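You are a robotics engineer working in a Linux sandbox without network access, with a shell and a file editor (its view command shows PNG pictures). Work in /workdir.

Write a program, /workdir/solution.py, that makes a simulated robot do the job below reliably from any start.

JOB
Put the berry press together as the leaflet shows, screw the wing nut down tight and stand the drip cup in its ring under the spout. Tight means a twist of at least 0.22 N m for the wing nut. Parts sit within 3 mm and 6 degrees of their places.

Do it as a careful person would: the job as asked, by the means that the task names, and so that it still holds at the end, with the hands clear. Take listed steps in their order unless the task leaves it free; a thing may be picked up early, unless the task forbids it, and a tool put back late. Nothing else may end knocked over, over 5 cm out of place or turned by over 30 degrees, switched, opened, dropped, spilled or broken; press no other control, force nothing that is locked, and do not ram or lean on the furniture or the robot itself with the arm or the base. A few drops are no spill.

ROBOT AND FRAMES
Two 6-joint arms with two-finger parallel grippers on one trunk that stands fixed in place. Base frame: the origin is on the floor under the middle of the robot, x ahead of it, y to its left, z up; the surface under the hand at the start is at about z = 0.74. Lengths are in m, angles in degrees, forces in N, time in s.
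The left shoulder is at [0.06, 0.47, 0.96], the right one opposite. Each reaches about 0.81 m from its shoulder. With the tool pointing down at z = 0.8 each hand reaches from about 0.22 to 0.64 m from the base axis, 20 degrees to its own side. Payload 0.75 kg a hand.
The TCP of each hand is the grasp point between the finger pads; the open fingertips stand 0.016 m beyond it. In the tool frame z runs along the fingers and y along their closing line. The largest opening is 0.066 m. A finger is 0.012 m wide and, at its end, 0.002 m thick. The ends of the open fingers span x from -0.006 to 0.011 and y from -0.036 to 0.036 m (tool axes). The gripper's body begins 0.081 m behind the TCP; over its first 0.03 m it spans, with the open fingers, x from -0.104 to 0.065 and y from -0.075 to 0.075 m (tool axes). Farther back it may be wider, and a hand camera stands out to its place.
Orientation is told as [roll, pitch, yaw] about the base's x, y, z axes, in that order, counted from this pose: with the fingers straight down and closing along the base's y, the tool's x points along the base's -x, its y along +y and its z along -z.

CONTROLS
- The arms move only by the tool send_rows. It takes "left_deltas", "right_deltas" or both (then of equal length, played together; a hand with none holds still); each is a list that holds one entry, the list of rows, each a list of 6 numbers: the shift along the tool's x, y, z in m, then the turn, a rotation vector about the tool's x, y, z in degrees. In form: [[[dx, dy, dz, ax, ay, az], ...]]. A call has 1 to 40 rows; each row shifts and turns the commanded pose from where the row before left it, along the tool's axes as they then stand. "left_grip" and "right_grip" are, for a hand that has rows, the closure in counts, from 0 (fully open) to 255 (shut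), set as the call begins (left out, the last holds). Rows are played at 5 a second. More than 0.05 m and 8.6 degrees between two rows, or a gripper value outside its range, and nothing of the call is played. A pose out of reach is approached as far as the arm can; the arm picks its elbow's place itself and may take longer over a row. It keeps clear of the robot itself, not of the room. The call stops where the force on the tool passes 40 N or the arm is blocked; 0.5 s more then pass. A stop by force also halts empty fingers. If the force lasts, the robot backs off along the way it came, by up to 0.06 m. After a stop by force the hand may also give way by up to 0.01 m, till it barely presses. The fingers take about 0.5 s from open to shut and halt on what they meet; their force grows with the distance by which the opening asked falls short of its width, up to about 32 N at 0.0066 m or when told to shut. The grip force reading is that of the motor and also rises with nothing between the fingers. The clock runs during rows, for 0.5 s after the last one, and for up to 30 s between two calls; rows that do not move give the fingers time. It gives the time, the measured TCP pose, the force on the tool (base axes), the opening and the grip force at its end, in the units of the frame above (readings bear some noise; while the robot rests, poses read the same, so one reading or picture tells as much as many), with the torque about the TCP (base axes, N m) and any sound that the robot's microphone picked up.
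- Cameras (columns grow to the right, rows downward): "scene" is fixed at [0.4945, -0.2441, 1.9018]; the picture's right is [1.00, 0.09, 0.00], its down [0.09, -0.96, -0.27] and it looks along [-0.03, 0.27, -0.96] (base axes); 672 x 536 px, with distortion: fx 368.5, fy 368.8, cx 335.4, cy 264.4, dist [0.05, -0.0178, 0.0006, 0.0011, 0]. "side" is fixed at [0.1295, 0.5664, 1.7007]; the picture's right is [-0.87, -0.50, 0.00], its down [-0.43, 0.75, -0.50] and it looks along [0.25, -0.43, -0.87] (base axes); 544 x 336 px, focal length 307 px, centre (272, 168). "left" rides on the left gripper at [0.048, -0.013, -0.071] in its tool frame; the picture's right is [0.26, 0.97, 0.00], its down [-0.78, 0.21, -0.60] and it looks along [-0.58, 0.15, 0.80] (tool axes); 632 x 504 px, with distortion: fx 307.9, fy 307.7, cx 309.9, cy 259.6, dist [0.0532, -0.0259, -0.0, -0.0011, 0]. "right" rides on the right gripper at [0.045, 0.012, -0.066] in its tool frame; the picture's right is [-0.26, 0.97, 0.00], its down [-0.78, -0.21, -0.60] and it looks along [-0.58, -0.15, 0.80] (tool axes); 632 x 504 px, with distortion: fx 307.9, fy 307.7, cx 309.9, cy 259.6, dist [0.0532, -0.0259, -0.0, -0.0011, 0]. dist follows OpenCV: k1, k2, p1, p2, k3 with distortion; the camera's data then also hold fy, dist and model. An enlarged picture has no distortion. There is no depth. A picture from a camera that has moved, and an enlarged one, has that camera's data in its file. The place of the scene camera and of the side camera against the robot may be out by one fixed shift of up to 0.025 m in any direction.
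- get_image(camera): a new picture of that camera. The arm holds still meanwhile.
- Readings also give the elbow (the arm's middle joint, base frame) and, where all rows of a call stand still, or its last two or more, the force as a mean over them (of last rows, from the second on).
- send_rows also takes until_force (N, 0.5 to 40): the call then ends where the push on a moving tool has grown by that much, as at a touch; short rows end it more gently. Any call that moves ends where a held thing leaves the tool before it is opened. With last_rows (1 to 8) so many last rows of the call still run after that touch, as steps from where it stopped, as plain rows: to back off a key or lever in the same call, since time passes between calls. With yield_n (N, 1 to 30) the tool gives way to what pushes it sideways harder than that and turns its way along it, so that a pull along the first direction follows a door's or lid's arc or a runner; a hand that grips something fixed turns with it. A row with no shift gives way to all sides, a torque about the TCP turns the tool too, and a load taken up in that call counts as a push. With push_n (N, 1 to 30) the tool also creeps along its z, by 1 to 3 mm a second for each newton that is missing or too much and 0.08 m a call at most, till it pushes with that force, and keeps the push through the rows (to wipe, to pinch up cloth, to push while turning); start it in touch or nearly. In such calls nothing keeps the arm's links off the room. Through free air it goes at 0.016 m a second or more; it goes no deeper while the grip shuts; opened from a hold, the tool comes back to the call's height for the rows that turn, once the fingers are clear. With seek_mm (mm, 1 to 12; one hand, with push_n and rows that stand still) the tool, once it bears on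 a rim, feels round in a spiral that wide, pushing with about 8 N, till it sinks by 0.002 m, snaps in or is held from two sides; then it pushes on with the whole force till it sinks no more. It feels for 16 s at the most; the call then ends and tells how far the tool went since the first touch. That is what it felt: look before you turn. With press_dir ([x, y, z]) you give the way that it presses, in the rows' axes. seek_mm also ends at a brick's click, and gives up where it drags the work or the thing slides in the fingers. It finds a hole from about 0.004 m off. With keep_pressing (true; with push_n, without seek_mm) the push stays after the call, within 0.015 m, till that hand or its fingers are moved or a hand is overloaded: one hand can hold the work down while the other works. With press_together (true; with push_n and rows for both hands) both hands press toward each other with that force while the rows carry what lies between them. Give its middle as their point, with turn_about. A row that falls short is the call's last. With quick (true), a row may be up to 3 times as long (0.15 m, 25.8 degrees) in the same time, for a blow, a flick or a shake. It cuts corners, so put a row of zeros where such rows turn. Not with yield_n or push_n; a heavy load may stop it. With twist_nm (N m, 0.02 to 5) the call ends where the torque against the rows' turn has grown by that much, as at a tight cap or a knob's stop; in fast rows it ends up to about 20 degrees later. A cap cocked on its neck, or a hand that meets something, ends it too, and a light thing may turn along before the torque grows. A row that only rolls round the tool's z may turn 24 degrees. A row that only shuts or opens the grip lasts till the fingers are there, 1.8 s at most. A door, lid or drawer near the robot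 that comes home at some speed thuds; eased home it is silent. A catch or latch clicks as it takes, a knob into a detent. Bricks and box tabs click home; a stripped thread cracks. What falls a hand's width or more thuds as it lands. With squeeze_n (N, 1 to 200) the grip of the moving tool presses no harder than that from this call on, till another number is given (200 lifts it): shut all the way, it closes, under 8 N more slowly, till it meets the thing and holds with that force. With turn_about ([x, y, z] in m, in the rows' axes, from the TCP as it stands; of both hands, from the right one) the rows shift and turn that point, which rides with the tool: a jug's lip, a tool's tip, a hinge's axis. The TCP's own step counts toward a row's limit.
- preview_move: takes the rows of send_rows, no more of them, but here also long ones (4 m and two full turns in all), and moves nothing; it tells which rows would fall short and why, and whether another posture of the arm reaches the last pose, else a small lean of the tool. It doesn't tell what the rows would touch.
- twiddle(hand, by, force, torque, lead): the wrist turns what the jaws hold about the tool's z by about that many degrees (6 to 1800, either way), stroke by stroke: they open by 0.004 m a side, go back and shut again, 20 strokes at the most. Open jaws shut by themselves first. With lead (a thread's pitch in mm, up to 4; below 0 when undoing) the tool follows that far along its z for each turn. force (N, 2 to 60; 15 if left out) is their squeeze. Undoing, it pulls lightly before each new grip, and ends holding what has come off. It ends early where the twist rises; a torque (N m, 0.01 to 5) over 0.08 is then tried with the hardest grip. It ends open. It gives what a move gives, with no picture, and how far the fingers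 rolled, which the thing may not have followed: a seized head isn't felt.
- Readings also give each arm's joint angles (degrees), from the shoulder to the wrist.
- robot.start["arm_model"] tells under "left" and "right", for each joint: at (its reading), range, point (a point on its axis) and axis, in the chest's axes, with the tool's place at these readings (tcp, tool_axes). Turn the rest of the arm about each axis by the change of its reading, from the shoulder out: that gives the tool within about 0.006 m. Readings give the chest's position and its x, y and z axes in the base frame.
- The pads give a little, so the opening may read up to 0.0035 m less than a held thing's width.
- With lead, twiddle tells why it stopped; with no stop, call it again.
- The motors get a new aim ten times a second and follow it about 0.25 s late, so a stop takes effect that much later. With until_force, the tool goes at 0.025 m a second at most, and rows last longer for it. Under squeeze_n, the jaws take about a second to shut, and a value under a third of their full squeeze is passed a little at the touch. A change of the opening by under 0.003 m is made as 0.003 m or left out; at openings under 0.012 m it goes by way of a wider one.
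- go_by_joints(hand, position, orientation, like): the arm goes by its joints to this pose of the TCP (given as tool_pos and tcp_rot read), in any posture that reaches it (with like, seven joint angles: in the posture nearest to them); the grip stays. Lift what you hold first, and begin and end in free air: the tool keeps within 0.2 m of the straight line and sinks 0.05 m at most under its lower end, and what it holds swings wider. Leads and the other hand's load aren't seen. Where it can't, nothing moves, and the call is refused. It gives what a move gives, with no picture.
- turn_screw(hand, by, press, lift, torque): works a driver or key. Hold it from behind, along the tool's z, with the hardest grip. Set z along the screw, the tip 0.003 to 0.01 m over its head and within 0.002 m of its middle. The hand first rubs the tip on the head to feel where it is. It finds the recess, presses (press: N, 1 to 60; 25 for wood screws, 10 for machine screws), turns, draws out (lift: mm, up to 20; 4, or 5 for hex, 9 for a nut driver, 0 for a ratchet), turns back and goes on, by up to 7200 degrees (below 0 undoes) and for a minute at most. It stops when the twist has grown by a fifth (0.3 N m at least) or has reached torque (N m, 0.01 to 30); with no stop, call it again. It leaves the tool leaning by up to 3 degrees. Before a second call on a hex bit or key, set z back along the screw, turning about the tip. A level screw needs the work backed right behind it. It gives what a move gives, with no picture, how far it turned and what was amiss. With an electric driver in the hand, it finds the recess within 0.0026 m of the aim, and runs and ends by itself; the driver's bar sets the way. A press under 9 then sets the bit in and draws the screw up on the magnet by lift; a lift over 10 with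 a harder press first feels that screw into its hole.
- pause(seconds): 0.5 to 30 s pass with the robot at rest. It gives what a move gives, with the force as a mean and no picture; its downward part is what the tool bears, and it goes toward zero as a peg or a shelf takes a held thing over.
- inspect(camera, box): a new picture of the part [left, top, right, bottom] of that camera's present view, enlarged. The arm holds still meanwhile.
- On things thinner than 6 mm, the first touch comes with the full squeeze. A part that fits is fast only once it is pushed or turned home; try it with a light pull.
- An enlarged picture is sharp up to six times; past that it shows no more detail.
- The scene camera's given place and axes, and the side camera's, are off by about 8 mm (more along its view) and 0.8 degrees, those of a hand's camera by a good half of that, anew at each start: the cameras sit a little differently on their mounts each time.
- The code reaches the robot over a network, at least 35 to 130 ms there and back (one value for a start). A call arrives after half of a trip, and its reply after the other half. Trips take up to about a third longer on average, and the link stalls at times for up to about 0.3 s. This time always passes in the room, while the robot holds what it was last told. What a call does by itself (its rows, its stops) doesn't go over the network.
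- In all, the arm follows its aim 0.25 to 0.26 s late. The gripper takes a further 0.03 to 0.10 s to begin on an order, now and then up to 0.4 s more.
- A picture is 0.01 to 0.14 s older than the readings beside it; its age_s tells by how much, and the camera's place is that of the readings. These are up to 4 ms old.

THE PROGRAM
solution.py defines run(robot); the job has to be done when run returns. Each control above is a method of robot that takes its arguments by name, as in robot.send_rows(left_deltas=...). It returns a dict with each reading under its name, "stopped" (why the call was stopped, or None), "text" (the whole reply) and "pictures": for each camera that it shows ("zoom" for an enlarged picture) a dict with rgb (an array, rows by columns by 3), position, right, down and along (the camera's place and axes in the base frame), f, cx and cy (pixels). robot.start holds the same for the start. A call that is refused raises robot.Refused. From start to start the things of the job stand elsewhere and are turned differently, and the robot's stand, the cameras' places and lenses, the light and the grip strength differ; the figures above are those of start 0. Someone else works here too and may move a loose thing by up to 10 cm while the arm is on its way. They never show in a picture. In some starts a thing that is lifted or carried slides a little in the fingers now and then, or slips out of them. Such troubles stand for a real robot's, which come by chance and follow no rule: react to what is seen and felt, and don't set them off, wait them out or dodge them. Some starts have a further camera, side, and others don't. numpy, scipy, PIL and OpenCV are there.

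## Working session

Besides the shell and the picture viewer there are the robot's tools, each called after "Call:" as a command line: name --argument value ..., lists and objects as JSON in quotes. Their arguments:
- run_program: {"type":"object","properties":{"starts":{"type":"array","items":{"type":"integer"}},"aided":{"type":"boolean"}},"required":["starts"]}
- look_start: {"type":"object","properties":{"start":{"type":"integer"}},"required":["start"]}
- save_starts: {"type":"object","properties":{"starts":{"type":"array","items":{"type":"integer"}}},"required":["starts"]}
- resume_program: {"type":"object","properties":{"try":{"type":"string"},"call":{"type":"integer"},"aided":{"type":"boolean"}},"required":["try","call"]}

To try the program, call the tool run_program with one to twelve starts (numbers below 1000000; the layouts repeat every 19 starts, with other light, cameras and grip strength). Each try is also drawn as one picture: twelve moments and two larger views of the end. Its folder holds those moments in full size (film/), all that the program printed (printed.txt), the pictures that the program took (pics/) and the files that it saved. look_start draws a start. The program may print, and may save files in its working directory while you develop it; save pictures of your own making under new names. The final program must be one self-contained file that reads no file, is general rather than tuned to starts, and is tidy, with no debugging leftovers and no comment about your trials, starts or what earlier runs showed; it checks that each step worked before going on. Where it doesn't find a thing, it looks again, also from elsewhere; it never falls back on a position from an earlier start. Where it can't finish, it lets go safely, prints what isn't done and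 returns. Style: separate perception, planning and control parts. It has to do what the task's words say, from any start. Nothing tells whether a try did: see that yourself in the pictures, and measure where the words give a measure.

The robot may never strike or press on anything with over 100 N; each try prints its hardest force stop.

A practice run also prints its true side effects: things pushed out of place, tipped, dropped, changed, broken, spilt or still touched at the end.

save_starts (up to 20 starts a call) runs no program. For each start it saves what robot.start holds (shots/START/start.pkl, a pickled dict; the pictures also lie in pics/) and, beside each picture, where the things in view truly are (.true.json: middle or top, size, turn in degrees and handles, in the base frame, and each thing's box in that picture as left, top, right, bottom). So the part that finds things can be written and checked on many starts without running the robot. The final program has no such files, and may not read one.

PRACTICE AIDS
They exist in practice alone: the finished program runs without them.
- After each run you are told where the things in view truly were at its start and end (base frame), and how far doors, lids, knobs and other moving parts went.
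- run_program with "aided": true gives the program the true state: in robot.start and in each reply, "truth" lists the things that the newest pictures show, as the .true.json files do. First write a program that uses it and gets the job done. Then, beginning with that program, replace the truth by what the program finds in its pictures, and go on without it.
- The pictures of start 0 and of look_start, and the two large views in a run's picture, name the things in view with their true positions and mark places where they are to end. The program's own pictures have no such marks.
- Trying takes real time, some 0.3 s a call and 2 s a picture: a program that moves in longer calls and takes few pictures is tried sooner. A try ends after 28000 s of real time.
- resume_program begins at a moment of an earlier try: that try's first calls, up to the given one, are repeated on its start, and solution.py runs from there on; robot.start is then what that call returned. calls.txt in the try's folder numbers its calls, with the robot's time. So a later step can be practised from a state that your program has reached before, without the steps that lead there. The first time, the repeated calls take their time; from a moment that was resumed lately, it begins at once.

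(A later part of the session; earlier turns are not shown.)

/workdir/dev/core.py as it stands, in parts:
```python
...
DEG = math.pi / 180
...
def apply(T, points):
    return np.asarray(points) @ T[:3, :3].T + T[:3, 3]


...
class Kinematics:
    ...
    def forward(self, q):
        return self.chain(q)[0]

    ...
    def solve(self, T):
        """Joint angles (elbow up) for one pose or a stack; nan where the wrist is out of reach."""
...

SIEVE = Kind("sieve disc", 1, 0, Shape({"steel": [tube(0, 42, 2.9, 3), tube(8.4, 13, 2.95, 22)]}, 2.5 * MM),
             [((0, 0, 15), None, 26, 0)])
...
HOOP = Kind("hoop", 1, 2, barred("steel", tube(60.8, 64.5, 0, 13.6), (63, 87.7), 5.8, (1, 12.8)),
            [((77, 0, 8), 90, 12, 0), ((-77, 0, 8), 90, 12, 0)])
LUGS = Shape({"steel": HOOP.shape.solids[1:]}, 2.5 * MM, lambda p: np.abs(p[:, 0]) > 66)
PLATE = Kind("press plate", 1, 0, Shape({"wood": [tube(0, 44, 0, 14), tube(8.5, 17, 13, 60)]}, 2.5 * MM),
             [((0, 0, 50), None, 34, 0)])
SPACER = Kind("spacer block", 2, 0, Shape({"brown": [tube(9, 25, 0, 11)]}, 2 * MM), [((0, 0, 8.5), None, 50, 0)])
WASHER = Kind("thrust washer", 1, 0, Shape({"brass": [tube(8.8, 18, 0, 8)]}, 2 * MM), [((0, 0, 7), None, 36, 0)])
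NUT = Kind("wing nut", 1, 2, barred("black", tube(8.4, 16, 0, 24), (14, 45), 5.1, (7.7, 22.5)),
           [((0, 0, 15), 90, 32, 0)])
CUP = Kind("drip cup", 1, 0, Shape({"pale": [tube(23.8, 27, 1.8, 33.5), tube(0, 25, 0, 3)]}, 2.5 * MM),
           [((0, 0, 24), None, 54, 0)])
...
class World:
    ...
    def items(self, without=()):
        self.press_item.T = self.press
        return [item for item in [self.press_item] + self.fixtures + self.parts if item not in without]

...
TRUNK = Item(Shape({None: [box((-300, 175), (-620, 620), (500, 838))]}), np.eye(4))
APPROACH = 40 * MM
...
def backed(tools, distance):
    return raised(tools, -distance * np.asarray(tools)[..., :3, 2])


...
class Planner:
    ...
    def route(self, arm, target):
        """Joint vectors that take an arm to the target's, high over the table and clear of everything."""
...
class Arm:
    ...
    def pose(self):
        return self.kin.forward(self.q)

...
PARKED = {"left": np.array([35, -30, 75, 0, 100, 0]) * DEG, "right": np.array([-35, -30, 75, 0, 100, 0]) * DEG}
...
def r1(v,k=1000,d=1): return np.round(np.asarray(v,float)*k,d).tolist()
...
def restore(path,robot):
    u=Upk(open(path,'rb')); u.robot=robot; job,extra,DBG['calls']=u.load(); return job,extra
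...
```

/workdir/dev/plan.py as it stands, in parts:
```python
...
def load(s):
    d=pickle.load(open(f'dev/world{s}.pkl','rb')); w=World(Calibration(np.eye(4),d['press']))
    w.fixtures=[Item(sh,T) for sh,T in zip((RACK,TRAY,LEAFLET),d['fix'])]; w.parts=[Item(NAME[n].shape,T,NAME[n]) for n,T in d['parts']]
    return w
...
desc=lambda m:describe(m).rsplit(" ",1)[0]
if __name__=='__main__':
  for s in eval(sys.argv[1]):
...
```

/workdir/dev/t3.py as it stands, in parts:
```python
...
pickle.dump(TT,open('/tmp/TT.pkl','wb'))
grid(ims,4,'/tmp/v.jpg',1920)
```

```bash
cd /workdir; cat src/10_geometry.py | sed -n 1,263p | grep -v '^$' | cut -c1-130 | grep -E '^(def|class)|"""|    def ' | head -90
```

```text
def unit(v):
def turn(vector):
    """Rotation matrix of a rotation vector."""
def turn_vector(R):
def turn_between(a, b):
    """The least rotation that takes direction a to direction b."""
def angle_between(a, b):
def wrap(angle, period=2 * math.pi):
def frame(position=(0, 0, 0), R=None):
def upright(position, yaw=0.0):
def heading(T):
def inverse(T):
def apply(T, points):
def shifted(T, vector):
def moved(T, step):
    """T shifted by step[:3] and turned about its own origin by step[3:] (outer axes)."""
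def step_between(A, B):
    """The step that moves A onto B."""
def turned_about(T, point, vector):
def spread(shift, tilt, axes=None):
    """Covariance of a step with these standard deviations along and about the given axes."""
def lever(offset):
    """Matrix that takes a body's step about one point to its step about a point offset from it."""
def spread_about(T, point, cov):
    """Covariance of a step of T, given that of a step of the same body about another point."""
def between(A, B, stride=5 * MM):
    """Poses on the straight way from A to B, without A."""
class Block:
    """A convex solid, given by its corners."""
    def __init__(self, corners):
    def distance(self, points):
    def blocks_view(self, points, eye):
        """Which of the segments from the points to the eye pass through the solid."""
    def edges(self, spacing):
        """Rows of point, tangent and the normals of the two faces that meet there."""
    def outline(self, eye, spacing):
class Tube:
    """An upright cylinder, hollow if inner > 0."""
    def __init__(self, inner, outer, low, high, x=0.0, y=0.0):
    def distance(self, points):
    def blocks_view(self, points, eye):
    def edges(self, spacing):
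    def outline(self, eye, spacing):
        """The two straight lines along which the wall turns away from the eye."""
def box(xs, ys, zs, yaw=0.0):
    """A block between the given bounds (in mm), turned about z."""
def tube(inner, outer, low, high, x=0.0, y=0.0):
    """A tube with its sizes in mm."""
class Shape:
    """A rigid body made of coloured blocks and tubes, with sample points along its edges.
    """
    def __init__(self, groups, spacing=3 * MM, keep=None):
    def _exposed(self, sample):
        """Sampled edge points that no other solid covers, each with its colour's index."""
    def distance(self, points):
    def edges(self, eye):
    def blocks_view(self, points, eye):
def passes_near(points, ray, length, body):
    """Which segments cross the sphere round a solid or shape."""
```

```bash
cd /workdir; cat > dev/top.py <<'E'
import sys; sys.path.insert(0,'dev')
from plan import *
def top(w,marks=(),S=420,title=''):
    im=np.full((int(S*.75),int(S*1.5),3),235,np.uint8)
    P=lambda p:np.int32(np.c_[(.75-np.atleast_2d(p)[:,1])*S,(.9-np.atleast_2d(p)[:,0])*S]*8)
    col={'sieve disc':(120,120,120),'stave':(0,110,220),'hoop':(90,90,90),'press plate':(0,170,230),'spacer block':(20,50,100),'thrust washer':(0,200,200),'wing nut':(0,0,0),'drip cup':(200,120,0)}
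    for it in [TRUNK]+w.items():
        for so in it.shape.solids:
            h=cv2.convexHull(P(apply(it.T,so.corners))); c=col[it.kind.name] if it.kind else (150,150,170)
            cv2.fillPoly(im,[h],c,cv2.LINE_AA,3) if it.kind and it.kind is not HOOP else cv2.polylines(im,[h],True,c,1,cv2.LINE_AA,3)
    for y in (.47,-.47):
        for r in (.597,.70,.76): cv2.circle(im,tuple(P([.06,y])[0]),int(r*S*8),(120,200,120),1,cv2.LINE_AA,3)
    for m in marks: cv2.circle(im,tuple(P(m)[0]),12,(255,0,255),-1,cv2.LINE_AA,3)
    cv2.putText(im,title,(4,22),0,.8,(0,0,255),2); return im
if __name__=='__main__':
    ims=[top(load(s),title=str(s)) for s in eval(sys.argv[1])]; ims+=[ims[0]*0]*(-len(ims)%3)
    cv2.imwrite('/tmp/v.jpg',np.vstack([np.hstack(ims[i:i+3]) for i in range(0,len(ims),3)]),[1,90])
E
python3 dev/top.py "[2,3,4,6,7,8,10,11,12,14,16,17]"
```

```text
(no output)
```

View /tmp/v.jpg

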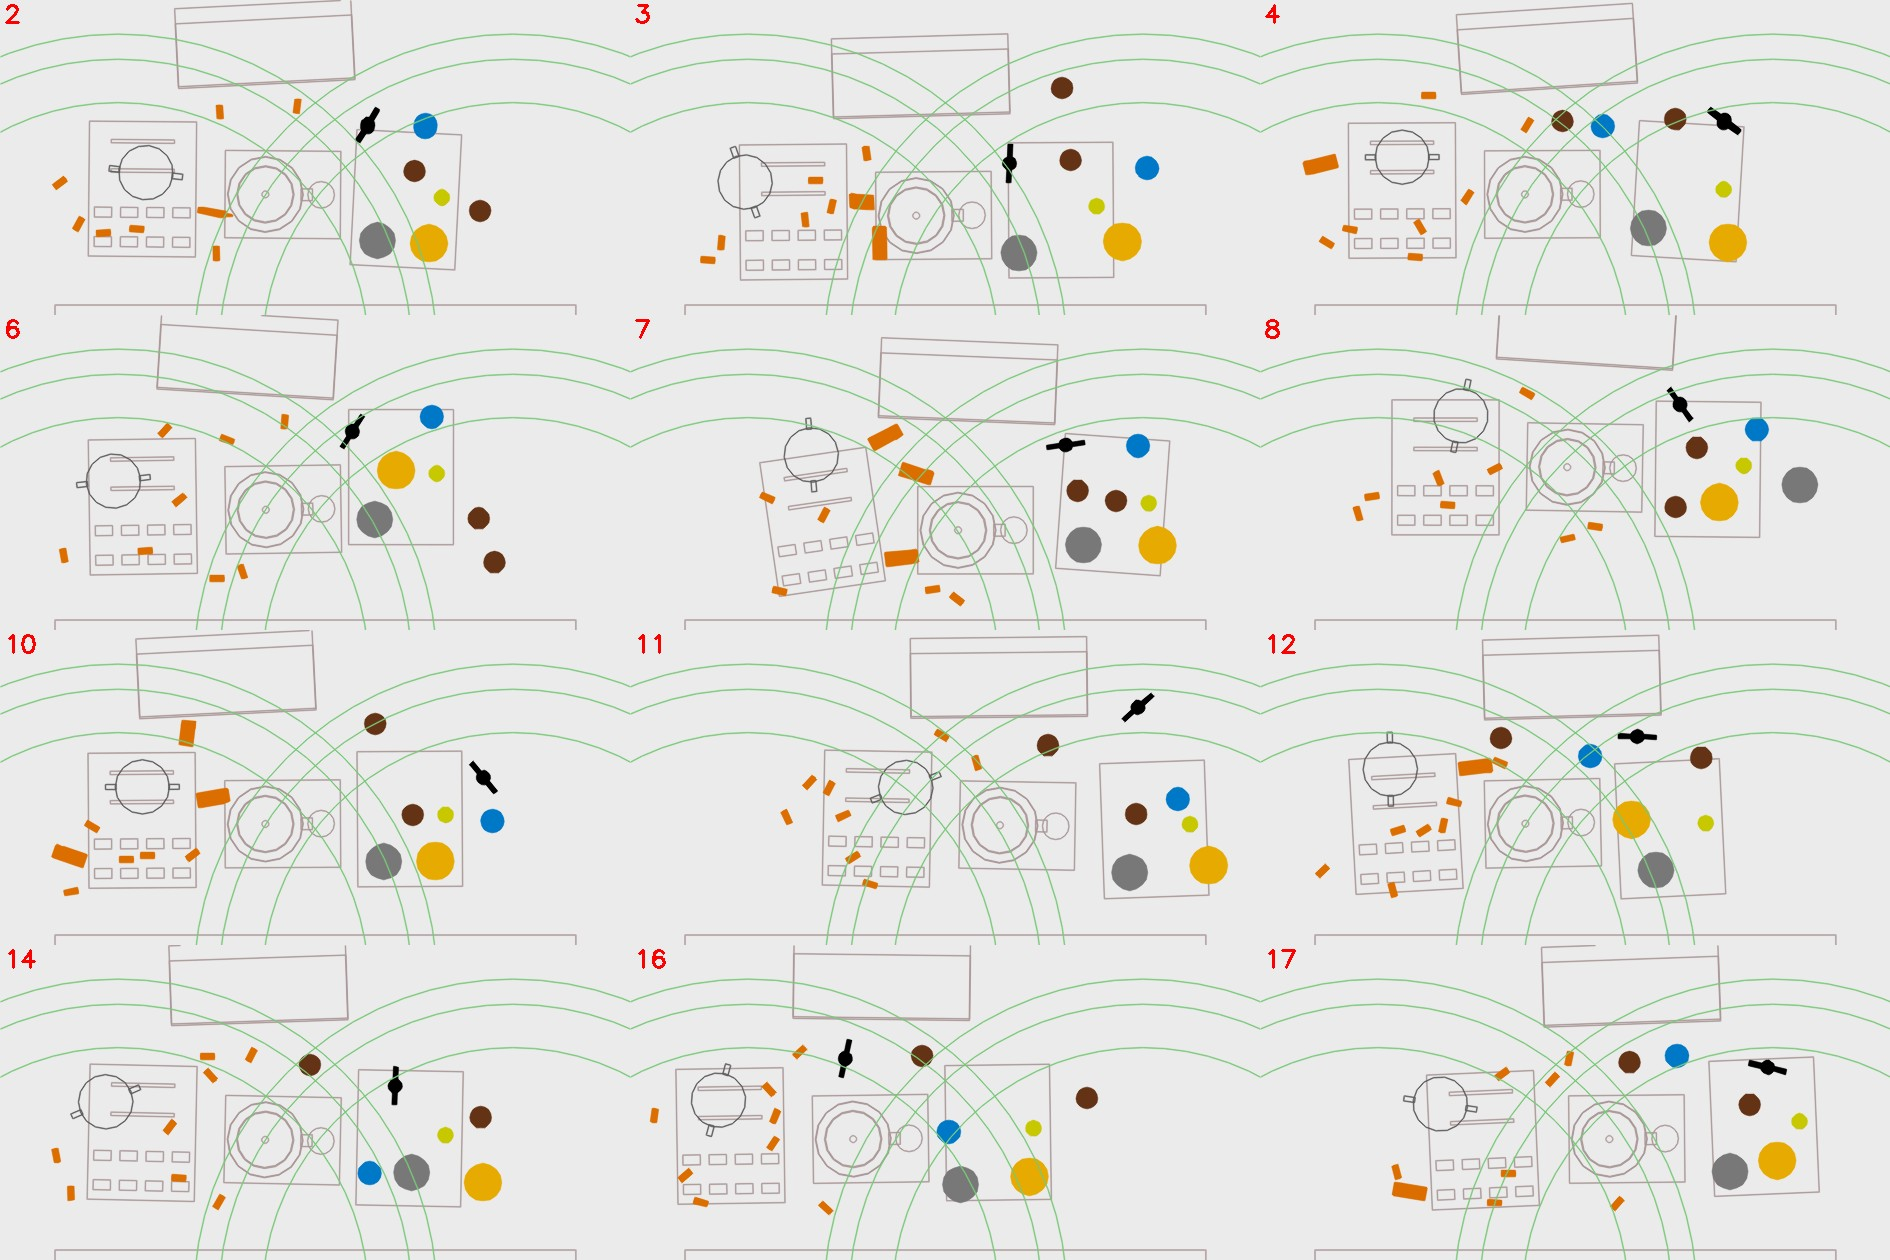

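```bash
cd /workdir; cat > /tmp/a.py <<'E'
import sys; sys.path.insert(0,'/workdir/dev')
from core import *
job,ex=restore('/workdir/runs/021_start9/ck0050_sieve_disc.pkl',None)
a=job.arms['right']; mv=ex['move']
T=backed(ex['seat']@a.grasp,APPROACH); a.aim=a.kin.solve(T)-a.offsets; a.held=None; mv.part.T=mv.seat
print(r1(a.aimed_q,1/DEG),r1(a.offsets,1/DEG), r1(a.sag,1/DEG))
p=job.planner.route(a,PARKED['right']); print(r1(p,1/DEG))
for q in p: print(r1(a.kin.forward(q)[:3,3]))
l=job.arms['left']; print(r1(l.q,1/DEG), r1(l.pose[:3,3]))
E
python3 /tmp/a.py; ls runs/021_start9/pics | sed -n 28,40p; grep -n "c79\|c80\|c97" runs/021_start9/log.txt | cut -c1-150
```

```text
[37.8, 26.7, 94.9, 29.3, 36.9, -57.3] [-0.9, 0.4, -0.4, 1.9, -0.4, 1.2] [-0.0, -0.5, -0.8, -0.1, 0.3, 0.7]
[[37.8, 26.7, 94.9, 29.3, 36.9, -57.3], [-35.0, -30.0, 75.0, 0.0, 100.0, 0.0], [-35.0, -30.0, 75.0, 0.0, 100.0, 0.0]]
[438.3, -101.8, 871.0]
[246.9, -600.9, 1298.1]
[246.9, -600.9, 1298.1]
[39.5, -31.5, 76.5, -4.8, 99.8, 2.8] [241.0, 598.0, 1296.3]
014_zoom.png
015_zoom.json
015_zoom.png
016_zoom.json
016_zoom.png
017_zoom.json
017_zoom.png
018_zoom.json
018_zoom.png
019_zoom.json
019_zoom.png
020_zoom.json
020_zoom.png
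55:[169 c79]   creep [-0.1, -0.1, 0.4]mm [-0.2, -0.1, -0.1]deg
56:[169 c79] press 0.85 0.46 [-0.0, -1.2, -0.9]mm [-0.4, -0.3, -0.3]deg [0.11, 0.16, 0.06]
57:[169 c79] seated 0.9 0.44 [0.4, 0.2, 1.2]mm [0.5, -0.3, 0.0]deg
58:[169 c79]   TRUE seated est-true [6.1, 0.1, 0.2] tilt 0.0 0 dyaw 
59:[169 c79] ===== stave 4 S4:l 1.0 w14z52 t40/40 o36/29
60:[172 c80] TROUBLE the right arm did not get there
61:[200 c97] ===== stave 4 S4:l 1.0 w14z52 t40/40 o36/29
```

```bash
cd /workdir/runs/021_start9; ls pics | grep -v zoom | grep png | head -30 | tr '\n' ' '; python3 - <<'E'
import cv2,glob,numpy as np
f=sorted(glob.glob('pics/*scene.png')); print(f)
cv2.imwrite('/tmp/v.jpg',np.hstack([cv2.imread(x) for x in f[-2:]]))
E
```

```text
000_left.png 000_right.png 000_scene.png 000_side.png 005_scene.png 024_left.png 027_left.png 030_left.png 035_right.png 038_right.png 040_right.png 043_right.png 046_right.png 059_right.png 063_right.png 097_right.png 100_scene.png 119_left.png 122_left.png 134_left.png 137_left.png 152_left.png 157_right.png 160_right.png 172_right.png 175_right.png 189_right.png 192_right.png 195_right.png 206_right.png ['pics/000_scene.png', 'pics/005_scene.png', 'pics/100_scene.png']
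```

View /tmp/v.jpg

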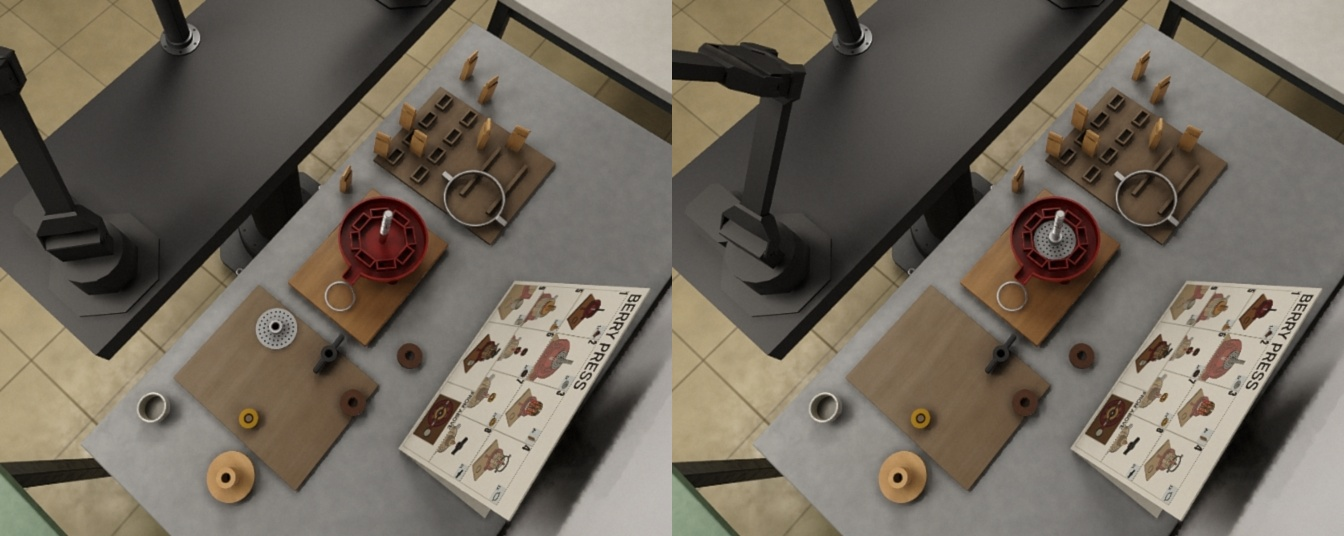

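```bash
cd /workdir; cat > solution.py <<'E'
def run(robot):
    s=robot.start
    print(s['text'][:1500])
E
```

```text
(no output)
```

Call:
resume_program --try "021_start9" --call 80

```text
start 9: the program ran to its end; ended at 192 s after 0 calls; force stops 0; side effects: none; picture: runs/022_start9/film.png
truly, at the start (base frame, m): sieve disc middle [0.38, -0.346, 0.759], turned 119.0 degrees; basket stave middle [0.283, -0.006, 0.779], turned -168.0 degrees; basket stave middle [0.292, 0.201, 0.787], turned 88.0 degrees; basket stave middle [0.512, 0.31, 0.787], turned 101.0 degrees; basket stave middle [0.292, 0.109, 0.787], turned 102.0 degrees; basket stave middle [0.352, 0.163, 0.787], turned -90.0 degrees; basket stave middle [0.45, 0.273, 0.787], turned -149.0 degrees; basket stave middle [0.389, 0.379, 0.779], turned 169.0 degrees; basket stave middle [0.317, 0.405, 0.779], turned -3.0 degrees; steel hoop middle [0.521, 0.142, 0.761], turned 175.0 degrees; press plate middle [0.501, -0.607, 0.77], turned -13.0 degrees; spacer block middle [0.622, -0.216, 0.745], turned 62.0 degrees; spacer block middle [0.592, -0.36, 0.753], turned 96.0 degrees; thrust washer middle [0.458, -0.51, 0.76], turned -90.0 degrees; drip cup middle [0.305, -0.611, 0.757], turned 165.0 degrees; wing nut middle [0.497, -0.319, 0.76], turned 92.0 degrees
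truly, at the end (base frame, m): sieve disc middle [0.438, -0.08, 0.825], turned -32.0 degrees; basket stave middle [0.283, -0.006, 0.779], turned -168.0 degrees; basket stave middle [0.292, 0.201, 0.787], turned 88.0 degrees; basket stave middle [0.512, 0.31, 0.787], turned 101.0 degrees; basket stave middle [0.292, 0.109, 0.787], turned 102.0 degrees; basket stave middle [0.352, 0.163, 0.787], turned -90.0 degrees; basket stave middle [0.45, 0.273, 0.787], turned -149.0 degrees; basket stave middle [0.389, 0.379, 0.779], turned 169.0 degrees; basket stave middle [0.317, 0.405, 0.779], turned -3.0 degrees; steel hoop middle [0.521, 0.142, 0.761], turned 175.0 degrees; press plate middle [0.501, -0.607, 0.77], turned -13.0 degrees; spacer block middle [0.622, -0.216, 0.745], turned 62.0 degrees; spacer block middle [0.592, -0.36, 0.753], turned 96.0 degrees; thrust washer middle [0.458, -0.51, 0.76], turned -90.0 degrees; drip cup middle [0.305, -0.611, 0.757], turned 165.0 degrees; wing nut middle [0.497, -0.319, 0.76], turned 92.0 degrees
time_s: 191.5
left_tool_pos: [0.239, 0.5885, 1.3001]
left_tcp_rot: [-4.3, -37.1, 36.1]
left_contact_force: [0.6, 0.0, 0.7]
left_wrist_torque: [0.01, -0.01, -0.02]
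left_width: 0.0661
left_gripper_force: 0.1
left_joint angles: [-39.1, -33.2, 0.0, 77.4, 6.2, 98.9, -1.5]
left_elbow: [-0.0289, 0.398, 1.244]
right_tool_pos: [0.1842, -0.5506, 1.2981]
right_tcp_rot: [-2.4, -44.5, -26.1]
right_contact_force: [0.8, -0.1, -6.2]
right_wrist_torque: [-0.15, -0.05, -0.13]
right_width: 0.0413
right_gripper_force: 0.2
right_joint angles: [-76.7, -46.9, 0.0, 86.2, 32.0, 104.5, -31.1]
right_elbow: [0.019, -0.2961, 1.2079]
right hand out of reach, approached as far as the arm can: row 28 (row 28: the arm can't take that pose from this posture; short by 0.016 m and 3.0 degrees)
right joints allow a turn about the tool's z of: [210.0, -140.0]
chest position: [0.0001, -0.0, 0.96]
chest axes: [[1.0, 0.0, 0.0], [0.0, 1.0, 0.0], [0.0, 0.0, 1.0]]
```

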